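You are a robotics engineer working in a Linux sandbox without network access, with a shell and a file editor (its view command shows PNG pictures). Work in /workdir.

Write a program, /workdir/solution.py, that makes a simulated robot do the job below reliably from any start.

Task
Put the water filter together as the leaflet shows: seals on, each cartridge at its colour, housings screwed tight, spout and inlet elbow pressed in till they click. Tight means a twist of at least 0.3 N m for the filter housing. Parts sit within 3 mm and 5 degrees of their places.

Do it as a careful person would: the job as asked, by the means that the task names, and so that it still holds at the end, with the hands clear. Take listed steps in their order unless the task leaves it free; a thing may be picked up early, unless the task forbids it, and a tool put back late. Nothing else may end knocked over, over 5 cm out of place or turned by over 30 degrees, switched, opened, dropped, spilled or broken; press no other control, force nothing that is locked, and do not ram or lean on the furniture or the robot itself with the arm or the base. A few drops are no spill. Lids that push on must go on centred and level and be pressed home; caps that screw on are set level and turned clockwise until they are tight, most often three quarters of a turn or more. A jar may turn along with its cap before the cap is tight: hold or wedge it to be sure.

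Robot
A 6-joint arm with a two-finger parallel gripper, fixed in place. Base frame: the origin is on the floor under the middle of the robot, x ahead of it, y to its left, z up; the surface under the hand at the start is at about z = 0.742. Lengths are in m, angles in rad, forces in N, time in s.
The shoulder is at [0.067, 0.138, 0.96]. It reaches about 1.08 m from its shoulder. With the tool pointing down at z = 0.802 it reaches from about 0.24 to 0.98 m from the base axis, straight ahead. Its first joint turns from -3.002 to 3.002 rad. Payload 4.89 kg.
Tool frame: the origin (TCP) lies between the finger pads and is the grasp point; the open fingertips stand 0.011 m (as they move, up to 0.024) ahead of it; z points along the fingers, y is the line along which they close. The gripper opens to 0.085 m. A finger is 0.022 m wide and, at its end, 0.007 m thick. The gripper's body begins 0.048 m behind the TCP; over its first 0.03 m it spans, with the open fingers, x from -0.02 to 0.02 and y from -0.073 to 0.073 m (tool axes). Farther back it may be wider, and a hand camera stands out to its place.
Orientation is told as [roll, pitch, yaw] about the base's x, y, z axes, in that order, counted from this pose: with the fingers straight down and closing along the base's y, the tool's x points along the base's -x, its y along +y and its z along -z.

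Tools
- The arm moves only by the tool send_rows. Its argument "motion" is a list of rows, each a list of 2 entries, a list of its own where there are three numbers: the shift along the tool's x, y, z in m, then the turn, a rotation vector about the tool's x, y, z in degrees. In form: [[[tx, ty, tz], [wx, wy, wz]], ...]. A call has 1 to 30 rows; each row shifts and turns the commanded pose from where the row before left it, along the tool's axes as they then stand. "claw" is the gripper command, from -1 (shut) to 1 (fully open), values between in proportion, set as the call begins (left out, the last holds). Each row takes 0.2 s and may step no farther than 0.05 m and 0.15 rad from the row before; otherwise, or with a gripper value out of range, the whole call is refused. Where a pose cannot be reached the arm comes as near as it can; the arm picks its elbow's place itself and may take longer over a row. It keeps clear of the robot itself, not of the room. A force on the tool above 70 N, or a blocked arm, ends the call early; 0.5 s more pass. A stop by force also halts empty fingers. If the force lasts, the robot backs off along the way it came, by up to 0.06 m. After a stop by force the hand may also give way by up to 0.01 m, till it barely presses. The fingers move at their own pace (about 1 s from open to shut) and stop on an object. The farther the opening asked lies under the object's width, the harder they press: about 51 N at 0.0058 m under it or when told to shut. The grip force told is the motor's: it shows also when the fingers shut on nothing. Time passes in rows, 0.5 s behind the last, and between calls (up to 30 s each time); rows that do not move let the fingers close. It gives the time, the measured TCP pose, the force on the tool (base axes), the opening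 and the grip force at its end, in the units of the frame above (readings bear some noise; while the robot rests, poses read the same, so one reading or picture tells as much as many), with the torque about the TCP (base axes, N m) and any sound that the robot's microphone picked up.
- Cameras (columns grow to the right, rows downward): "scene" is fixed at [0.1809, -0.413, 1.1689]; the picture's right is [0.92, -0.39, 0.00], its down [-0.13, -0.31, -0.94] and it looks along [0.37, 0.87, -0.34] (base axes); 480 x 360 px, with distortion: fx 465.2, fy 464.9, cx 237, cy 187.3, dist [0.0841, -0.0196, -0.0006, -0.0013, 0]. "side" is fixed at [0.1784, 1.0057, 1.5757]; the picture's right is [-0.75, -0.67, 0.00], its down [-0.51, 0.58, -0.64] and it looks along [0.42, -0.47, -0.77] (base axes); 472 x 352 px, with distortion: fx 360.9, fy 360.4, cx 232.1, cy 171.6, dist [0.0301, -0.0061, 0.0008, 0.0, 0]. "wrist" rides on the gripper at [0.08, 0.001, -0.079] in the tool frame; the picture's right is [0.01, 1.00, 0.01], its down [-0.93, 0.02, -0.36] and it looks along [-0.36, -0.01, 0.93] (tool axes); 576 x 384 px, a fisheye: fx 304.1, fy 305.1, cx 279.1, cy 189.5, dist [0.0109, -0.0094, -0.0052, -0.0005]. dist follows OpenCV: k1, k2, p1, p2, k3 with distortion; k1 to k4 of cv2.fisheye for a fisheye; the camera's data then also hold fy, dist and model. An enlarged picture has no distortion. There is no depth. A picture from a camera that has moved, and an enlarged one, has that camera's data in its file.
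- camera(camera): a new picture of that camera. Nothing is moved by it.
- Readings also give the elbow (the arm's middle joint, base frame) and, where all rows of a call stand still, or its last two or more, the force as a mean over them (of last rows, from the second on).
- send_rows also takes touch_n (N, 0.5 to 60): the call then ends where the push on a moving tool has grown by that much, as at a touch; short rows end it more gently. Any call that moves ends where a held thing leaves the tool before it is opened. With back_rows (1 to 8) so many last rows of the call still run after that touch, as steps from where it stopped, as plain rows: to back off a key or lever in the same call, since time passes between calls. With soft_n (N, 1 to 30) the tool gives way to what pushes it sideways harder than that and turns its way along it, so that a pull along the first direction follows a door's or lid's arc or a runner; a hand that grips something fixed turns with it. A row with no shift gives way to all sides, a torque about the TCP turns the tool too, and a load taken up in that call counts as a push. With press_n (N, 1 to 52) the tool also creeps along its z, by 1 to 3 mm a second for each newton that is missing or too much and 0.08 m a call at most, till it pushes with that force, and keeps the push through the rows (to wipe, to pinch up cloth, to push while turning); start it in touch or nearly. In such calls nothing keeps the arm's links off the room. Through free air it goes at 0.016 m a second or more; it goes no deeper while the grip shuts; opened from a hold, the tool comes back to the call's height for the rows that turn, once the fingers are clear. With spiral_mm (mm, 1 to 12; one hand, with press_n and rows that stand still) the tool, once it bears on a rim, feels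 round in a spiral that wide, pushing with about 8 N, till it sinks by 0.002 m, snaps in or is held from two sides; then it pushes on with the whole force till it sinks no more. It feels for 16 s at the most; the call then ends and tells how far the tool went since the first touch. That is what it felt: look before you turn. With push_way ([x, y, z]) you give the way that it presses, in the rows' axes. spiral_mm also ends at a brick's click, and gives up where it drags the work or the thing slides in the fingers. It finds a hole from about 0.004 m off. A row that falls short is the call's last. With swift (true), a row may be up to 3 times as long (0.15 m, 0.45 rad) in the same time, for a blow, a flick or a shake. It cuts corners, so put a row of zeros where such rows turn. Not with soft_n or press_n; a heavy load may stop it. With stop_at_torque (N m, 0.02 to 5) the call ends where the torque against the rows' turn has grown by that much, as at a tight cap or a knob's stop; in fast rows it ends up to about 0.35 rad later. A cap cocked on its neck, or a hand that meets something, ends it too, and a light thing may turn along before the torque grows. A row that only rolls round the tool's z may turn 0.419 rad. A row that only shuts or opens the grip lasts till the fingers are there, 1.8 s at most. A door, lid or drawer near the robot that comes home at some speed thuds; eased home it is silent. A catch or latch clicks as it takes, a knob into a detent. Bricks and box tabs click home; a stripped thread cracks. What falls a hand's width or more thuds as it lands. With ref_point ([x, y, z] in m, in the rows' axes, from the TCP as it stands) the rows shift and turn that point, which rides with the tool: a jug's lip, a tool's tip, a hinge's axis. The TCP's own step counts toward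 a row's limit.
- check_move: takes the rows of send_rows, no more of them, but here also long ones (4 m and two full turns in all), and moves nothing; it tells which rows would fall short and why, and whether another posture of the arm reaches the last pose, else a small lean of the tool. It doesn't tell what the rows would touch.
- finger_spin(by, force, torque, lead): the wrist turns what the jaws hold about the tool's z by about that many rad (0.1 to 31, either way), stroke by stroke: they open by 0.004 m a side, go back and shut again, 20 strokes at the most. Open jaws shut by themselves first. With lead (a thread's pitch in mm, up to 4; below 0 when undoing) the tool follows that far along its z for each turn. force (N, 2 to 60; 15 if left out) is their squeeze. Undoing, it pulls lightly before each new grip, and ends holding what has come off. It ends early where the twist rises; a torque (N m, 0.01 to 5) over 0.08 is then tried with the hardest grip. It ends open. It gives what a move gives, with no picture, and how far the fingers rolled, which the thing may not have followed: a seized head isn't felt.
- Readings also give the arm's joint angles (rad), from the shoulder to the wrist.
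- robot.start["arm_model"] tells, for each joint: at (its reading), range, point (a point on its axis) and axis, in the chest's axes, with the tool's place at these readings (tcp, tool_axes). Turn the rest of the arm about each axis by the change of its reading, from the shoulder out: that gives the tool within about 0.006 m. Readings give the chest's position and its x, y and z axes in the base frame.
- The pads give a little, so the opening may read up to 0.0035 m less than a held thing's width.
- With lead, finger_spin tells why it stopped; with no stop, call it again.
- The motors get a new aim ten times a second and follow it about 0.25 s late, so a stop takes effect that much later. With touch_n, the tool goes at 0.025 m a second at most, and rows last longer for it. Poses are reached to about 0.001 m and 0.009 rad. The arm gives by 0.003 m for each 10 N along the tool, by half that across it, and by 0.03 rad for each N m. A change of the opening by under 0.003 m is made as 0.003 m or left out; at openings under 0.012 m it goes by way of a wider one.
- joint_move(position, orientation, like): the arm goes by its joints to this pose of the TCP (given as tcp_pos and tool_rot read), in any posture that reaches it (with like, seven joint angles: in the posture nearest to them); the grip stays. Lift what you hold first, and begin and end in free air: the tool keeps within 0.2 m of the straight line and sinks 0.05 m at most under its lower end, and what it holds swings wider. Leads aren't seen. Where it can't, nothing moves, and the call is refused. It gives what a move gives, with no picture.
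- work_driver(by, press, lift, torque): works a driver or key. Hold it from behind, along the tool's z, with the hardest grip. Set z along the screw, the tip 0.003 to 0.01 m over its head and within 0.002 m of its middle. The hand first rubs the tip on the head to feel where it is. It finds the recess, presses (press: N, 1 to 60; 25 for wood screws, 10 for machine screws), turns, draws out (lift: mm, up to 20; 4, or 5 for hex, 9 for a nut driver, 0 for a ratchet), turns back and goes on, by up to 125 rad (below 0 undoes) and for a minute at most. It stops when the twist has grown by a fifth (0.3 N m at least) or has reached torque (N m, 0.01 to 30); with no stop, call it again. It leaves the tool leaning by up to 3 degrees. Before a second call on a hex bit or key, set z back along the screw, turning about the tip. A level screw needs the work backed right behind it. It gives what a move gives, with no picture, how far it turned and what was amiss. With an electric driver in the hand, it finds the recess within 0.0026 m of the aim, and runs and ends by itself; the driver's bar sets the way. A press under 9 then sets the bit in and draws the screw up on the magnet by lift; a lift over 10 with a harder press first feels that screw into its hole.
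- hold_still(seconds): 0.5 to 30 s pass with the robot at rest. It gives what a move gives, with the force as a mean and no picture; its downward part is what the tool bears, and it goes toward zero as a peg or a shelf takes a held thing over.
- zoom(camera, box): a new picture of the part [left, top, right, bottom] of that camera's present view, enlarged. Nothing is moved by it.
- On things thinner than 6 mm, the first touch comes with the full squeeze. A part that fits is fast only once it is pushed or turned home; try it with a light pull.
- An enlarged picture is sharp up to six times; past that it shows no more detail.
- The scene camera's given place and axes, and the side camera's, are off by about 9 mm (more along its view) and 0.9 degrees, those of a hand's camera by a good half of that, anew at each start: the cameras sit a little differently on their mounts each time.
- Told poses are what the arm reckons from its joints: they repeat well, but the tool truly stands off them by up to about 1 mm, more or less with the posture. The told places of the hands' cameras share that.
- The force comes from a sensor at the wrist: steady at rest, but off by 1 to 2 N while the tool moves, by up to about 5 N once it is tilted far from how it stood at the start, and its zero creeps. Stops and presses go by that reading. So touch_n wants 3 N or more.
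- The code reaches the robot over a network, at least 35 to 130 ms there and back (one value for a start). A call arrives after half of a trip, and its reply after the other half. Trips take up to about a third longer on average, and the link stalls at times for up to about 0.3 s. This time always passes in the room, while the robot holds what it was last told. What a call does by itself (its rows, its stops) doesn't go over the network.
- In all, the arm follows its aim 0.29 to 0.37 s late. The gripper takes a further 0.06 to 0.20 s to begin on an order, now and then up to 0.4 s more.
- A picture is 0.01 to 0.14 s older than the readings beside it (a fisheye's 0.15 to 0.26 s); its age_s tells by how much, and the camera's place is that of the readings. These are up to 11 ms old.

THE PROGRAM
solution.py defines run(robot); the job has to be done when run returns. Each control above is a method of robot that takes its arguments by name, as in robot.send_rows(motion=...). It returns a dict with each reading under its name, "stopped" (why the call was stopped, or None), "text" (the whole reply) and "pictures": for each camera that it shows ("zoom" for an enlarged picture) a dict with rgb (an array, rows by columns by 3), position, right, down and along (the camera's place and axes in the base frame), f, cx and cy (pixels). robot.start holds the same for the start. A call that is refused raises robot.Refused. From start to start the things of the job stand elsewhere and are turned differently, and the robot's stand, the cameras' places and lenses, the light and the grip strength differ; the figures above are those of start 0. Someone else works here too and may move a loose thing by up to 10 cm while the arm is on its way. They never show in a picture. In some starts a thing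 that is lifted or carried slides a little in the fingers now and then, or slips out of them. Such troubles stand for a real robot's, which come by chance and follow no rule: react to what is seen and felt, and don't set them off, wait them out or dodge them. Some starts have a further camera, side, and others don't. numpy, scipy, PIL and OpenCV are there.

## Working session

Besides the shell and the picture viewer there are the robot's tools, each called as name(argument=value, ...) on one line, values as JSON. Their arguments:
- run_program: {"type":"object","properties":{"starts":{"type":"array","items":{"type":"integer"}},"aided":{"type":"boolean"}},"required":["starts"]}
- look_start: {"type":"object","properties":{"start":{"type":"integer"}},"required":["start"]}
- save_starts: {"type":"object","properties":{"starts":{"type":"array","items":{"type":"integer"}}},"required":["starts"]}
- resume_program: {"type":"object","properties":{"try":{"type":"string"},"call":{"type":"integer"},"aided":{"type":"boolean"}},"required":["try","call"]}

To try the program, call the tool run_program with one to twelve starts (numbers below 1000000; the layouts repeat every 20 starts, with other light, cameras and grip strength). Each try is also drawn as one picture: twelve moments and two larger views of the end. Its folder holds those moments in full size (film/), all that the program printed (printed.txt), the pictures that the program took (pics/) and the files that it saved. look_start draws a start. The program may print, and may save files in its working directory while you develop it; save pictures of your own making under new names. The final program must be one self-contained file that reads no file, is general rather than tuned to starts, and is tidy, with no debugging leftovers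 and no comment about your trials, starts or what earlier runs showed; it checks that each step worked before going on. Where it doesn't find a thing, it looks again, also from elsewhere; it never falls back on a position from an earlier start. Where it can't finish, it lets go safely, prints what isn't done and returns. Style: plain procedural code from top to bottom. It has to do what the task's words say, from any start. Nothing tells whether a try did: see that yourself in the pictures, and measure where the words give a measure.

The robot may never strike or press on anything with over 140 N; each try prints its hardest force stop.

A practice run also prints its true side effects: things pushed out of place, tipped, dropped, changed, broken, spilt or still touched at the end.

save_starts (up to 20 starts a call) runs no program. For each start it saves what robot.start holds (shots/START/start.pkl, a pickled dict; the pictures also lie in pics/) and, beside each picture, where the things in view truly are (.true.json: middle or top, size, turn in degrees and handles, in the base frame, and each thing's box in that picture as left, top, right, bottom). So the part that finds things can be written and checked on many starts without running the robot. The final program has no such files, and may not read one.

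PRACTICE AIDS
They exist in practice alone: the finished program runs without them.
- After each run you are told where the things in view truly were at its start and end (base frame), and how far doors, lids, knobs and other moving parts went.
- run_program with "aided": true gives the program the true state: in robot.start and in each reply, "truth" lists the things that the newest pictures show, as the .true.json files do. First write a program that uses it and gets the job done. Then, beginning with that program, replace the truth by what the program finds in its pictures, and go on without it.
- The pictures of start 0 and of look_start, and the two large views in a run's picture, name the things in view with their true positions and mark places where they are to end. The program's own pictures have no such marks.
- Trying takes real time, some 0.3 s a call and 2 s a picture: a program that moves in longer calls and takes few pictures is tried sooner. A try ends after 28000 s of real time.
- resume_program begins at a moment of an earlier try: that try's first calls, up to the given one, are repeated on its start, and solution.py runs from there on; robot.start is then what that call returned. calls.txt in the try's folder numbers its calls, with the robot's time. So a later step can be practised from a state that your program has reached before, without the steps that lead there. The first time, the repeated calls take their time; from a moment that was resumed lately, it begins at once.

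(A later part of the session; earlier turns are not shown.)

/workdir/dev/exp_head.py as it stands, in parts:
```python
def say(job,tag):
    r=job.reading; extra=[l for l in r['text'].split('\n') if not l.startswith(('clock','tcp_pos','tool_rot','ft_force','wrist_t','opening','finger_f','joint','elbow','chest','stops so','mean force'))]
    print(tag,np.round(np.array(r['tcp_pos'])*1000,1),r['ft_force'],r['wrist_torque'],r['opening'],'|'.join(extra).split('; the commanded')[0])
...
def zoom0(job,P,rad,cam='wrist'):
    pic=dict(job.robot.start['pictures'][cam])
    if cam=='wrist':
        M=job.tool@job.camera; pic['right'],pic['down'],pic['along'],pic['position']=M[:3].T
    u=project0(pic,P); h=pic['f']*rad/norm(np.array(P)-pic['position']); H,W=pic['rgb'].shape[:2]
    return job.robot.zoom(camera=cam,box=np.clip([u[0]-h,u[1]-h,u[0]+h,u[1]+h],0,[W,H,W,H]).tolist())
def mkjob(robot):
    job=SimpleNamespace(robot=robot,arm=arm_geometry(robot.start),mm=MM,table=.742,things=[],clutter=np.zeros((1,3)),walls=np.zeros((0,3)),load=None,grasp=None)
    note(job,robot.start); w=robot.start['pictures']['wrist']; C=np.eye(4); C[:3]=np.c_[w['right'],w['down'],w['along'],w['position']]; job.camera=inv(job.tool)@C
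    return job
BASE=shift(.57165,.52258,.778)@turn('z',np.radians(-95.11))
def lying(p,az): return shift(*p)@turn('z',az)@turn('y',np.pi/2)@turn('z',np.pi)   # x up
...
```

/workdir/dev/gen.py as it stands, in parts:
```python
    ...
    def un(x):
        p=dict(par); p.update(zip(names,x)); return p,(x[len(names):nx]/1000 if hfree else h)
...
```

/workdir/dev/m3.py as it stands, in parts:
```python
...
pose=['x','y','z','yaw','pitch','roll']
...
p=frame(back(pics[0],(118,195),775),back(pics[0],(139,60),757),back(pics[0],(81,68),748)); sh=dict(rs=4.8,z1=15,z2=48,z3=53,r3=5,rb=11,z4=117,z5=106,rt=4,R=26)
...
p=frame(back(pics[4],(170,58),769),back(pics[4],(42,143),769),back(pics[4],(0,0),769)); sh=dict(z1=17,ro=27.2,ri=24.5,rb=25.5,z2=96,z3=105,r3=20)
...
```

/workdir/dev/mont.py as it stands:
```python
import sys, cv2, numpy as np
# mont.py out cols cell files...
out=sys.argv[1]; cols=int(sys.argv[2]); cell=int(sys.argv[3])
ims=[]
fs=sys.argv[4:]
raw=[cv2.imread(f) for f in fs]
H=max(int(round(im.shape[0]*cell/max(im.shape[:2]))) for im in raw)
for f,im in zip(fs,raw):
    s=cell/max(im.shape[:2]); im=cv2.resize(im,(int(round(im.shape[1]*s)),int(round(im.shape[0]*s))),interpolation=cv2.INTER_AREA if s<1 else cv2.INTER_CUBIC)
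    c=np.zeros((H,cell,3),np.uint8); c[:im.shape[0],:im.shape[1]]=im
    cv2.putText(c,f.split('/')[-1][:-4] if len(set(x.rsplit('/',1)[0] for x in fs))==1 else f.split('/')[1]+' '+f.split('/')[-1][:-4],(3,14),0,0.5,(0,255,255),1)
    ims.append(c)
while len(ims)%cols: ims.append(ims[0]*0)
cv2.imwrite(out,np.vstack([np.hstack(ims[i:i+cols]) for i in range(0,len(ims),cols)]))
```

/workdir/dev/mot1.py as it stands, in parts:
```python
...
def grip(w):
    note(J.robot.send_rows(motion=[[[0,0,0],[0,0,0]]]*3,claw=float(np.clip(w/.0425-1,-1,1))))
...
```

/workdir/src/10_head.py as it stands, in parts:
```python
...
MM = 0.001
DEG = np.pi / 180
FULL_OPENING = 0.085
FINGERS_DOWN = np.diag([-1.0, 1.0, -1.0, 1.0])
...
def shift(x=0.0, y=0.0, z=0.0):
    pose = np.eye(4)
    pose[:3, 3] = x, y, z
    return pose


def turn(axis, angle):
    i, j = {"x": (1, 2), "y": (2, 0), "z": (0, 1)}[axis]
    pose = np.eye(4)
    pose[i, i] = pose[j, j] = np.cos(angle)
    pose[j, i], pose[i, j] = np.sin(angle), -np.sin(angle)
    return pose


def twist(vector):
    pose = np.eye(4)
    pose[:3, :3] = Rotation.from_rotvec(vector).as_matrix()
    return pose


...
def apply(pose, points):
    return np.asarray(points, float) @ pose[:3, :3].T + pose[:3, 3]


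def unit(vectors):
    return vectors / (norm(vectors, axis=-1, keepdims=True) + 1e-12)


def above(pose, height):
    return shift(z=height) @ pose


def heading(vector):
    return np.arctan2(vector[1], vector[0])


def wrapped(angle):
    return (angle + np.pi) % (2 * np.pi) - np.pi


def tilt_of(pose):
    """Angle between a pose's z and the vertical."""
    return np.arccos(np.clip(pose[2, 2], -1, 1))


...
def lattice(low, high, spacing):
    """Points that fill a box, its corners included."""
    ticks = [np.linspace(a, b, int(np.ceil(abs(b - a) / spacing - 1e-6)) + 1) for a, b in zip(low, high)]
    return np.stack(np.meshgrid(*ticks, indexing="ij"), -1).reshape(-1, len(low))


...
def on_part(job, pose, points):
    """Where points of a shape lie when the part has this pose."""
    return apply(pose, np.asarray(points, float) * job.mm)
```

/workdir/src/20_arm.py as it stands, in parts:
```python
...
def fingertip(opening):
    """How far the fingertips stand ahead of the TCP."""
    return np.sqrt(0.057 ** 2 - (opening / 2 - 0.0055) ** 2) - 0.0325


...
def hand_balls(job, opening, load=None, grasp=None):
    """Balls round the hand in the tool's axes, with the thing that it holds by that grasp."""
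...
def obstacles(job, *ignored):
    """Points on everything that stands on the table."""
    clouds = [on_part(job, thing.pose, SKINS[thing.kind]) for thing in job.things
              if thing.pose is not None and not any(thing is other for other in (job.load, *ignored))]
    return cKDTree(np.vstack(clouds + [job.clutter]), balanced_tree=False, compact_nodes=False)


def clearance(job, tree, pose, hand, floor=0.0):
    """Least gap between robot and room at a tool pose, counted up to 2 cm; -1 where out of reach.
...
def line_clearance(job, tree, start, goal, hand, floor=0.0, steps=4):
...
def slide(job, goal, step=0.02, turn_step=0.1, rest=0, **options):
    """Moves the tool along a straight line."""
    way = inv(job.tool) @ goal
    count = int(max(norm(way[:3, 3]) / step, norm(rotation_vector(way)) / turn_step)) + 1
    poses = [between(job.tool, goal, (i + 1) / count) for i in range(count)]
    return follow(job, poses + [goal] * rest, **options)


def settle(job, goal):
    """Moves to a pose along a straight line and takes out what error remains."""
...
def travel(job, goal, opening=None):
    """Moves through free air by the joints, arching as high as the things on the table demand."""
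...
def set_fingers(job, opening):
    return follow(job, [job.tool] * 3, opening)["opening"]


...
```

View /workdir/pics/m.png

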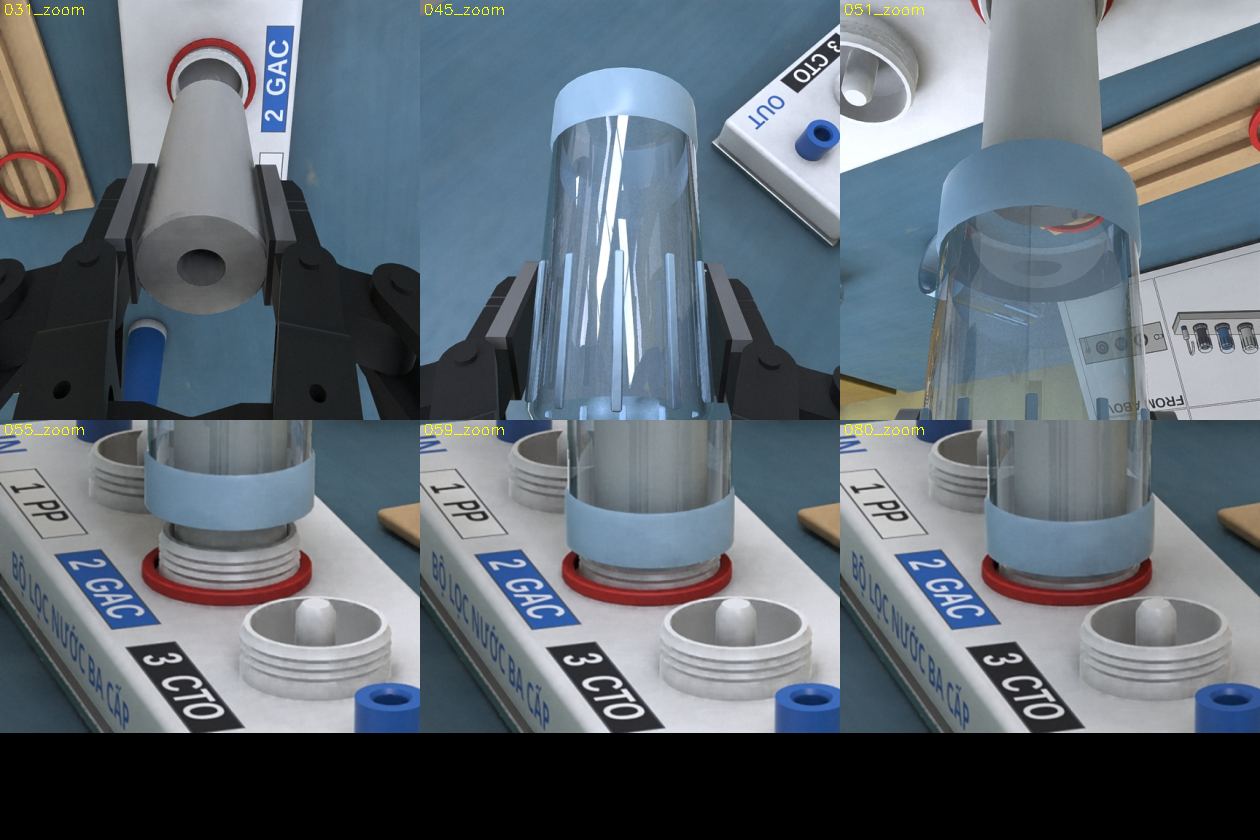

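```bash
cd /workdir
cat >> dev/m3.py <<'E'
E
sed -i "s/    p,hh=un(x); print({k/    p,hh=un(x); print(np.round(Rot.from_matrix(Rot.from_euler('ZYX',[p['yaw'],p.get('pitch',0),p.get('roll',0)],degrees=True).as_matrix()@p.get('R0',np.eye(3))).as_rotvec(),4)); print({k/" dev/gen.py; python3 dev/m3.py | grep -v med | cut -c1-50 | sed -n '3,4p;13,14p'
cat > src/50_grasp.py <<'E'
# ---------------------------------------------------------------- choosing grasps

def grasps_across(job, pose, centre, closing, width, reach, tilts, spare=12.0):
    """Grasps that close along an axis through a point of a part (its own axes, mm).

    The hand leans about that axis by each of the tilts, with its camera on either side. The pads'
    lowest corner comes reach below the point. Each grasp's pose is the tool's in the part's axes.
    """
    across = pose[:3, :3] @ unit(np.array(closing, float))
    if abs(across[2]) > 0.72:
        return []
    width, reach = width * job.mm, reach * job.mm
    grasps = []
    for side in (across, -across):
        upright = shift(*on_part(job, pose, centre))
        x = unit(np.cross(side, [0, 0, -1]))
        upright[:3, :3] = np.c_[x, side, np.cross(x, side)]
        for tilt in np.array(tilts) * DEG:
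            along = 5.5 * MM * np.sin(2 * tilt) if reach < 12 * MM else 0.0
            depth = (reach - (11 * MM - abs(along)) * abs(np.sin(tilt))) / np.cos(tilt)
            tool = upright @ turn("y", tilt) @ shift(along, 0, depth - fingertip(width))
            grasps.append(SimpleNamespace(pose=inv(pose) @ tool, width=width, cost=0.0,
                                          opening=min(width + spare * MM, FULL_OPENING)))
    return grasps


def pick_clearance(job, tree, pose, grasp):
    """Least gap on the way in to a grasp and while the fingers shut."""
    tool = pose @ grasp.pose
    gap = clearance(job, tree, tool, hand_balls(job, grasp.width), floor=0.012)
    if gap < -0.005:
        return gap
    return min(gap, line_clearance(job, tree, tool @ shift(z=-0.06), tool, hand_balls(job, grasp.opening), 0.012))


E
cat src/10_head.py src/20_arm.py src/50_grasp.py dev/exp_head.py > solution.py; cat >> solution.py <<'E'
def run(robot):
    job=mkjob(robot); T=lambda k,p:(job.things.append(SimpleNamespace(kind=k,pose=p)),job.things[-1])[1]
    T('base',BASE); T('cartridge',shift(.424,.643,.742)); T('cartridge',shift(.656,.789,.742)); T('housing',lying((.49503,.26269,.7694),np.arctan2(-.742,.671)))
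    sp=T('spout',shift(.6396,.0864,.7742)@twist(SPR)); el=T('elbow',shift(.78852,.66406,.7508)@twist(ELR))
    job.clutter=apply(shift(.86,.56,.742)@turn('y',.6),lattice((0,-.2,0),(0,.2,.29),.015))
    def pick(th,gs,cost):
        tree=obstacles(job,th); sc=[min(pick_clearance(job,tree,th.pose,g),.01)-.002*cost(g) for g in gs]; g=gs[np.argmax(sc)]; G=th.pose@g.pose
        print('score',max(sc),tilt_of(G@FINGERS_DOWN)/DEG,tilt_of(g.pose@FINGERS_DOWN)/DEG)
        travel(job,G@shift(z=-.06),g.opening); settle(job,G); set_fingers(job,0); say(job,'picked'); job.load,job.grasp=th,g.pose; slide(job,above(G,.03)); return g
    def insert(th,g,x,az):
        Q=BASE@shift(x*MM,0,.018); lean=heading(-g.pose[:3,2]); Q=Q@turn('z',az-lean); P=Q@g.pose
        travel(job,above(P,.03)); settle(job,above(P,.006)); zoom0(job,(Q@shift(z=.015))[:3,3],.035)
        slide(job,above(P,-.016),step=.002,touch_n=4); say(job,f'touch {P[2,3]}')
        way=(job.tool[:3,:3].T@[0,0,-1]).tolist()
        slide(job,job.tool,rest=8,press_n=5,push_way=way); say(job,'press5')
        set_fingers(job,g.opening); job.load=None; th.pose=Q; slide(job,job.tool@shift(z=-.06)); zoom0(job,(Q@shift(z=.015))[:3,3],.05,'scene')
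        return job.tool@shift(z=.06)@inv(g.pose)
    g=pick(el,grasps_across(job,el.pose,(8.6,0,39),(1,0,0),34.8,7.3,range(-45,46,15)),lambda g:0)
    el.pose=shift(.48,.0-.03,el.pose[2,3])@turn('z',-np.pi/2-heading(el.pose[:3,2]))@twist(ELR); el.pose[:2,3]=.40,.42
    P=el.pose@g.pose; travel(job,above(P,.04)); settle(job,above(P,.001)); set_fingers(job,.05); job.load=None; slide(job,above(P,.06))
    camside=lambda g:abs(tilt_of(g.pose@FINGERS_DOWN)-.78)+100*(g.pose[2,0]>0)
    g=pick(el,grasps_across(job,el.pose,(8.6,0,39),(1,0,0),34.8,7.3,[-45,45]),camside)
    Q=insert(el,g,-149.9,-2.3)
    G=shift(*(Q@shift(z=.038+fingertip(.018)))[:3,3])@turn('z',heading(Q[:3,0]))@FINGERS_DOWN
    travel(job,above(G,.05),.03); settle(job,G); set_fingers(job,0); say(job,'regrip')
    slide(job,job.tool@turn('z',.35)); say(job,'turned'); print('yaw off',wrapped(heading(Q[:3,0])-.35-heading(-BASE[:3,0]))/DEG)
    for f in (10,20,30,45):
        slide(job,job.tool,rest=8,press_n=f); say(job,f'press {f}')
    slide(job,job.tool,rest=6,press_n=1); slide(job,job.tool@turn('z',.35),stop_at_torque=.2); say(job,'turned'); slide(job,above(job.tool,.003),touch_n=5); say(job,'pull')
    set_fingers(job,.03); slide(job,above(G,.06)); zoom0(job,(Q@shift(z=.015))[:3,3],.05,'scene')
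    g=pick(sp,grasps_across(job,sp.pose,(0,0,38),inv(sp.pose)[:3,:3]@np.cross(sp.pose[:3,2],[0,0,1]),22,8,[-45,-40,-35,35,40,45])[:0]+grasps_across(job,sp.pose,(0,0,78),inv(sp.pose)[:3,:3]@np.cross(sp.pose[:3,2],[0,0,1]),8.8,6,[-45,-40,-35,35,40,45]),camside)
    Q=insert(sp,g,149.9,-.5)
    G=shift(*(Q@shift(z=.112+fingertip(.009)))[:3,3])@turn('z',heading(Q[:3,0]))@FINGERS_DOWN
    travel(job,above(G,.05),.03); settle(job,G); set_fingers(job,0); say(job,'regrip')
    slide(job,job.tool@turn('z',wrapped(heading(Q[:3,0])-heading(-BASE[:3,1])))); say(job,'turned')
    for f in (10,20,30,45):
        slide(job,job.tool,rest=8,press_n=f); say(job,f'press {f}')
    slide(job,job.tool,rest=6,press_n=1); set_fingers(job,.03); slide(job,above(G,.06)); zoom0(job,(Q@shift(z=.015))[:3,3],.05,'scene')
E
python3 dev/m3.py | grep -v med | sed -n '3p;13p' | python3 -c "
import sys
a=[[float(x) for x in l.strip().strip('[]').split()] for l in sys.stdin]; print('SPR=',a[0]); print('ELR=',a[1])" >> solution.py
```

```text
[ 1.4873 -1.2783 -1.3545]
{'x': 639.59, 'y': 86.37, 'z': 774.03, 'yaw': -0.2
[-1.4048  0.7647 -0.6456]
{'x': 788.52, 'y': 664.06, 'z': 750.6, 'yaw': 0.97
```

run_program(starts=[0], aided=true)

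```text
start 0: the program crashed; ended at 47 s after 23 calls; force stops 0; side effects: none; picture: runs/011_start0/film.png
truly, at the start (base frame, m): filter base middle [0.572, 0.523, 0.771], turned -95.0 degrees; housing seal middle [0.716, 0.601, 0.76], turned -86.0 degrees; white filter cartridge middle [0.424, 0.643, 0.79], turned 133.0 degrees; housing seal middle [0.721, 0.527, 0.76], turned -86.0 degrees; blue filter cartridge middle [0.656, 0.789, 0.79], turned 106.0 degrees; housing seal middle [0.727, 0.453, 0.76], turned -86.0 degrees; black filter cartridge middle [0.444, 0.793, 0.79], turned -148.0 degrees; filter housing middle [0.53, 0.224, 0.77], turned -73.0 degrees; filter housing middle [0.721, 0.165, 0.77], turned 101.0 degrees; filter housing middle [0.776, 0.351, 0.77], turned 17.0 degrees; filter spout middle [0.566, 0.072, 0.76], turned -130.0 degrees; inlet elbow middle [0.813, 0.673, 0.751], turned 128.0 degrees; spout holder middle [0.587, 0.068, 0.758], turned 96.0 degrees
truly, at the end (base frame, m): filter base middle [0.572, 0.523, 0.771], turned -95.0 degrees; housing seal middle [0.716, 0.601, 0.76], turned -86.0 degrees; white filter cartridge middle [0.424, 0.643, 0.79], turned 133.0 degrees; housing seal middle [0.721, 0.527, 0.76], turned -86.0 degrees; blue filter cartridge middle [0.656, 0.789, 0.79], turned 106.0 degrees; housing seal middle [0.727, 0.453, 0.76], turned -86.0 degrees; black filter cartridge middle [0.444, 0.793, 0.79], turned -148.0 degrees; filter housing middle [0.53, 0.224, 0.77], turned -73.0 degrees; filter housing middle [0.721, 0.165, 0.77], turned 101.0 degrees; filter housing middle [0.776, 0.351, 0.77], turned 17.0 degrees; filter spout middle [0.566, 0.072, 0.76], turned -130.0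 degrees; inlet elbow middle [0.578, 0.666, 0.807], turned 43.0 degrees; elbow holder middle [0.755, 0.786, 0.758], turned 95.0 degrees; seal holder middle [0.721, 0.527, 0.75], turned -86.0 degrees; leaflet middle [0.95, 0.565, 0.867], turned -87.0 degrees
score 0.01 30.369714343292657 119.53005644185968
picked [822.5 677.3 769.5] [-0.3, -0.9, 3.1] [0.1, 0.01, 0.05] 0.0348 
score 0.009994392202021904 45.214245959150944 44.53005644195076
picked [389.6 371.6 768.2] [-1.1, 0.2, 5.2] [0.0, 0.02, -0.05] 0.0348 
touch 0.8442743895849298 [566.2 678.  831.3] [-0.2, -1.2, 1.1] [0.23, -0.08, 0.26] 0.0348 stopped in row 11: the force on the tool changed by as much as was asked
press5 [566.1 677.9 831.2] [0.3, -0.8, 3.8] [0.19, -0.15, 0.28] 0.0348 
Traceback (most recent call last):
  File "solution.py", line 433, in run
    travel(job,above(G,.05),.03); settle(job,G); set_fingers(job,0); say(job,'regrip')
    ~~~~~~^^^^^^^^^^^^^^^^^^^^^^
  File "solution.py", line 314, in travel
    raise RuntimeError("a pose is out of reach")
RuntimeError: a pose is out of reach
```

```bash
cd /workdir; python3 dev/mont.py pics/m.png 5 330 runs/011_start0/pics/*zoom.png
```

```text
(no output)
```

View /workdir/pics/m.png

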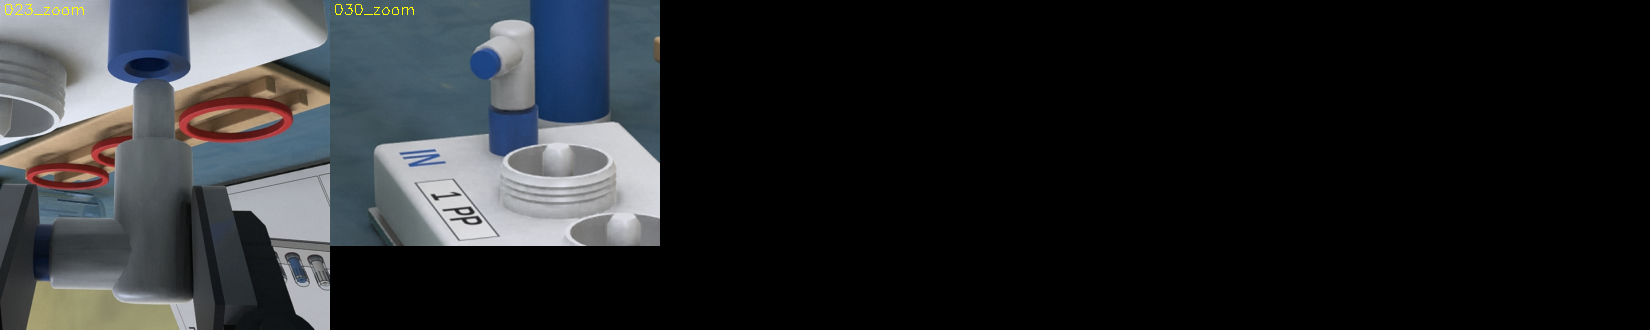

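```bash
cd /workdir; python3 - <<'E'
s=open('solution.py').read()
a=s.index("    g=pick(el,grasps_across(job,el.pose,(8.6,0,39),(1,0,0),34.8,7.3,range"); b=s.index("    G=shift(*(Q@shift(z=.038")
s=s[:a]+"    camside=lambda g:abs(tilt_of(g.pose@FINGERS_DOWN)-.78)+100*(g.pose[2,0]>0)\n    Q=BASE@shift(-.1499,0,.005)@turn('z',-2.3+np.pi/2); el.pose=Q\n"+s[b:]
s=s.replace("fingertip(.018)))[:3,3])@turn('z',heading(Q[:3,0]))","fingertip(.018)))[:3,3])@turn('z',heading(Q[:3,0])+np.pi)")
s=s.replace("slide(job,job.tool@turn('z',.35)); say(job,'turned')","slide(job,job.tool@turn('z',1.35)); say(job,'turned')")
s=s.replace("""@turn('z',heading(Q[:3,0]))@FINGERS_DOWN
""","""@turn('z',heading(Q[:3,0]))@FINGERS_DOWN
    if abs(wrapped(heading(Q[:3,0])-.4))>1.57: G=G@turn('z',np.pi)
""")
open('solution.py','w').write(s)
E
```

```text
(no output)
```

resume_program(try="011_start0", call=23, aided=true)

```text
start 0: the program crashed; ended at 47 s after 0 calls; force stops 0; side effects: none; picture: runs/012_start0/film.png
truly, at the start (base frame, m): filter base middle [0.572, 0.523, 0.771], turned -95.0 degrees; housing seal middle [0.716, 0.601, 0.76], turned -86.0 degrees; white filter cartridge middle [0.424, 0.643, 0.79], turned 133.0 degrees; housing seal middle [0.721, 0.527, 0.76], turned -86.0 degrees; blue filter cartridge middle [0.656, 0.789, 0.79], turned 106.0 degrees; housing seal middle [0.727, 0.453, 0.76], turned -86.0 degrees; black filter cartridge middle [0.444, 0.793, 0.79], turned -148.0 degrees; filter housing middle [0.53, 0.224, 0.77], turned -73.0 degrees; filter housing middle [0.721, 0.165, 0.77], turned 101.0 degrees; filter housing middle [0.776, 0.351, 0.77], turned 17.0 degrees; filter spout middle [0.566, 0.072, 0.76], turned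 -130.0 degrees; inlet elbow middle [0.813, 0.673, 0.751], turned 128.0 degrees; spout holder middle [0.587, 0.068, 0.758], turned 96.0 degrees
truly, at the end (base frame, m): filter base middle [0.572, 0.523, 0.771], turned -95.0 degrees; housing seal middle [0.716, 0.601, 0.76], turned -86.0 degrees; white filter cartridge middle [0.424, 0.643, 0.79], turned 133.0 degrees; housing seal middle [0.721, 0.527, 0.76], turned -86.0 degrees; blue filter cartridge middle [0.656, 0.789, 0.79], turned 106.0 degrees; housing seal middle [0.727, 0.453, 0.76], turned -86.0 degrees; black filter cartridge middle [0.444, 0.793, 0.79], turned -148.0 degrees; filter housing middle [0.53, 0.224, 0.77], turned -73.0 degrees; filter housing middle [0.721, 0.165, 0.77], turned 101.0 degrees; filter housing middle [0.776, 0.351, 0.77], turned 17.0 degrees; filter spout middle [0.566, 0.072, 0.76], turned -130.0 degrees; inlet elbow middle [0.578, 0.666, 0.807], turned 43.0 degrees; elbow holder middle [0.755, 0.786, 0.758], turned 95.0 degrees; seal holder middle [0.721, 0.527, 0.75], turned -86.0 degrees; leaflet middle [0.95, 0.565, 0.867], turned -87.0 degrees
Traceback (most recent call last):
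  File "solution.py", line 410, in run
    job=mkjob(robot); T=lambda k,p:(job.things.append(SimpleNamespace(kind=k,pose=p)),job.things[-1])[1]
  File "solution.py", line 404, in mkjob
    note(job,robot.start); w=robot.start['pictures']['wrist']; C=np.eye(4); C[:3]=np.c_[w['right'],w['down'],w['along'],w['position']]; job.camera=inv(job.tool)@C
                             ~~~~~~~~~~~~~~~~~~~~~~~^^^^^^^^^
KeyError: 'wrist'
```

```bash
cd /workdir; python3 dev/mont.py pics/m.png 4 330 runs/012*/pics/*zoom.png
```

```text
(no output)
```

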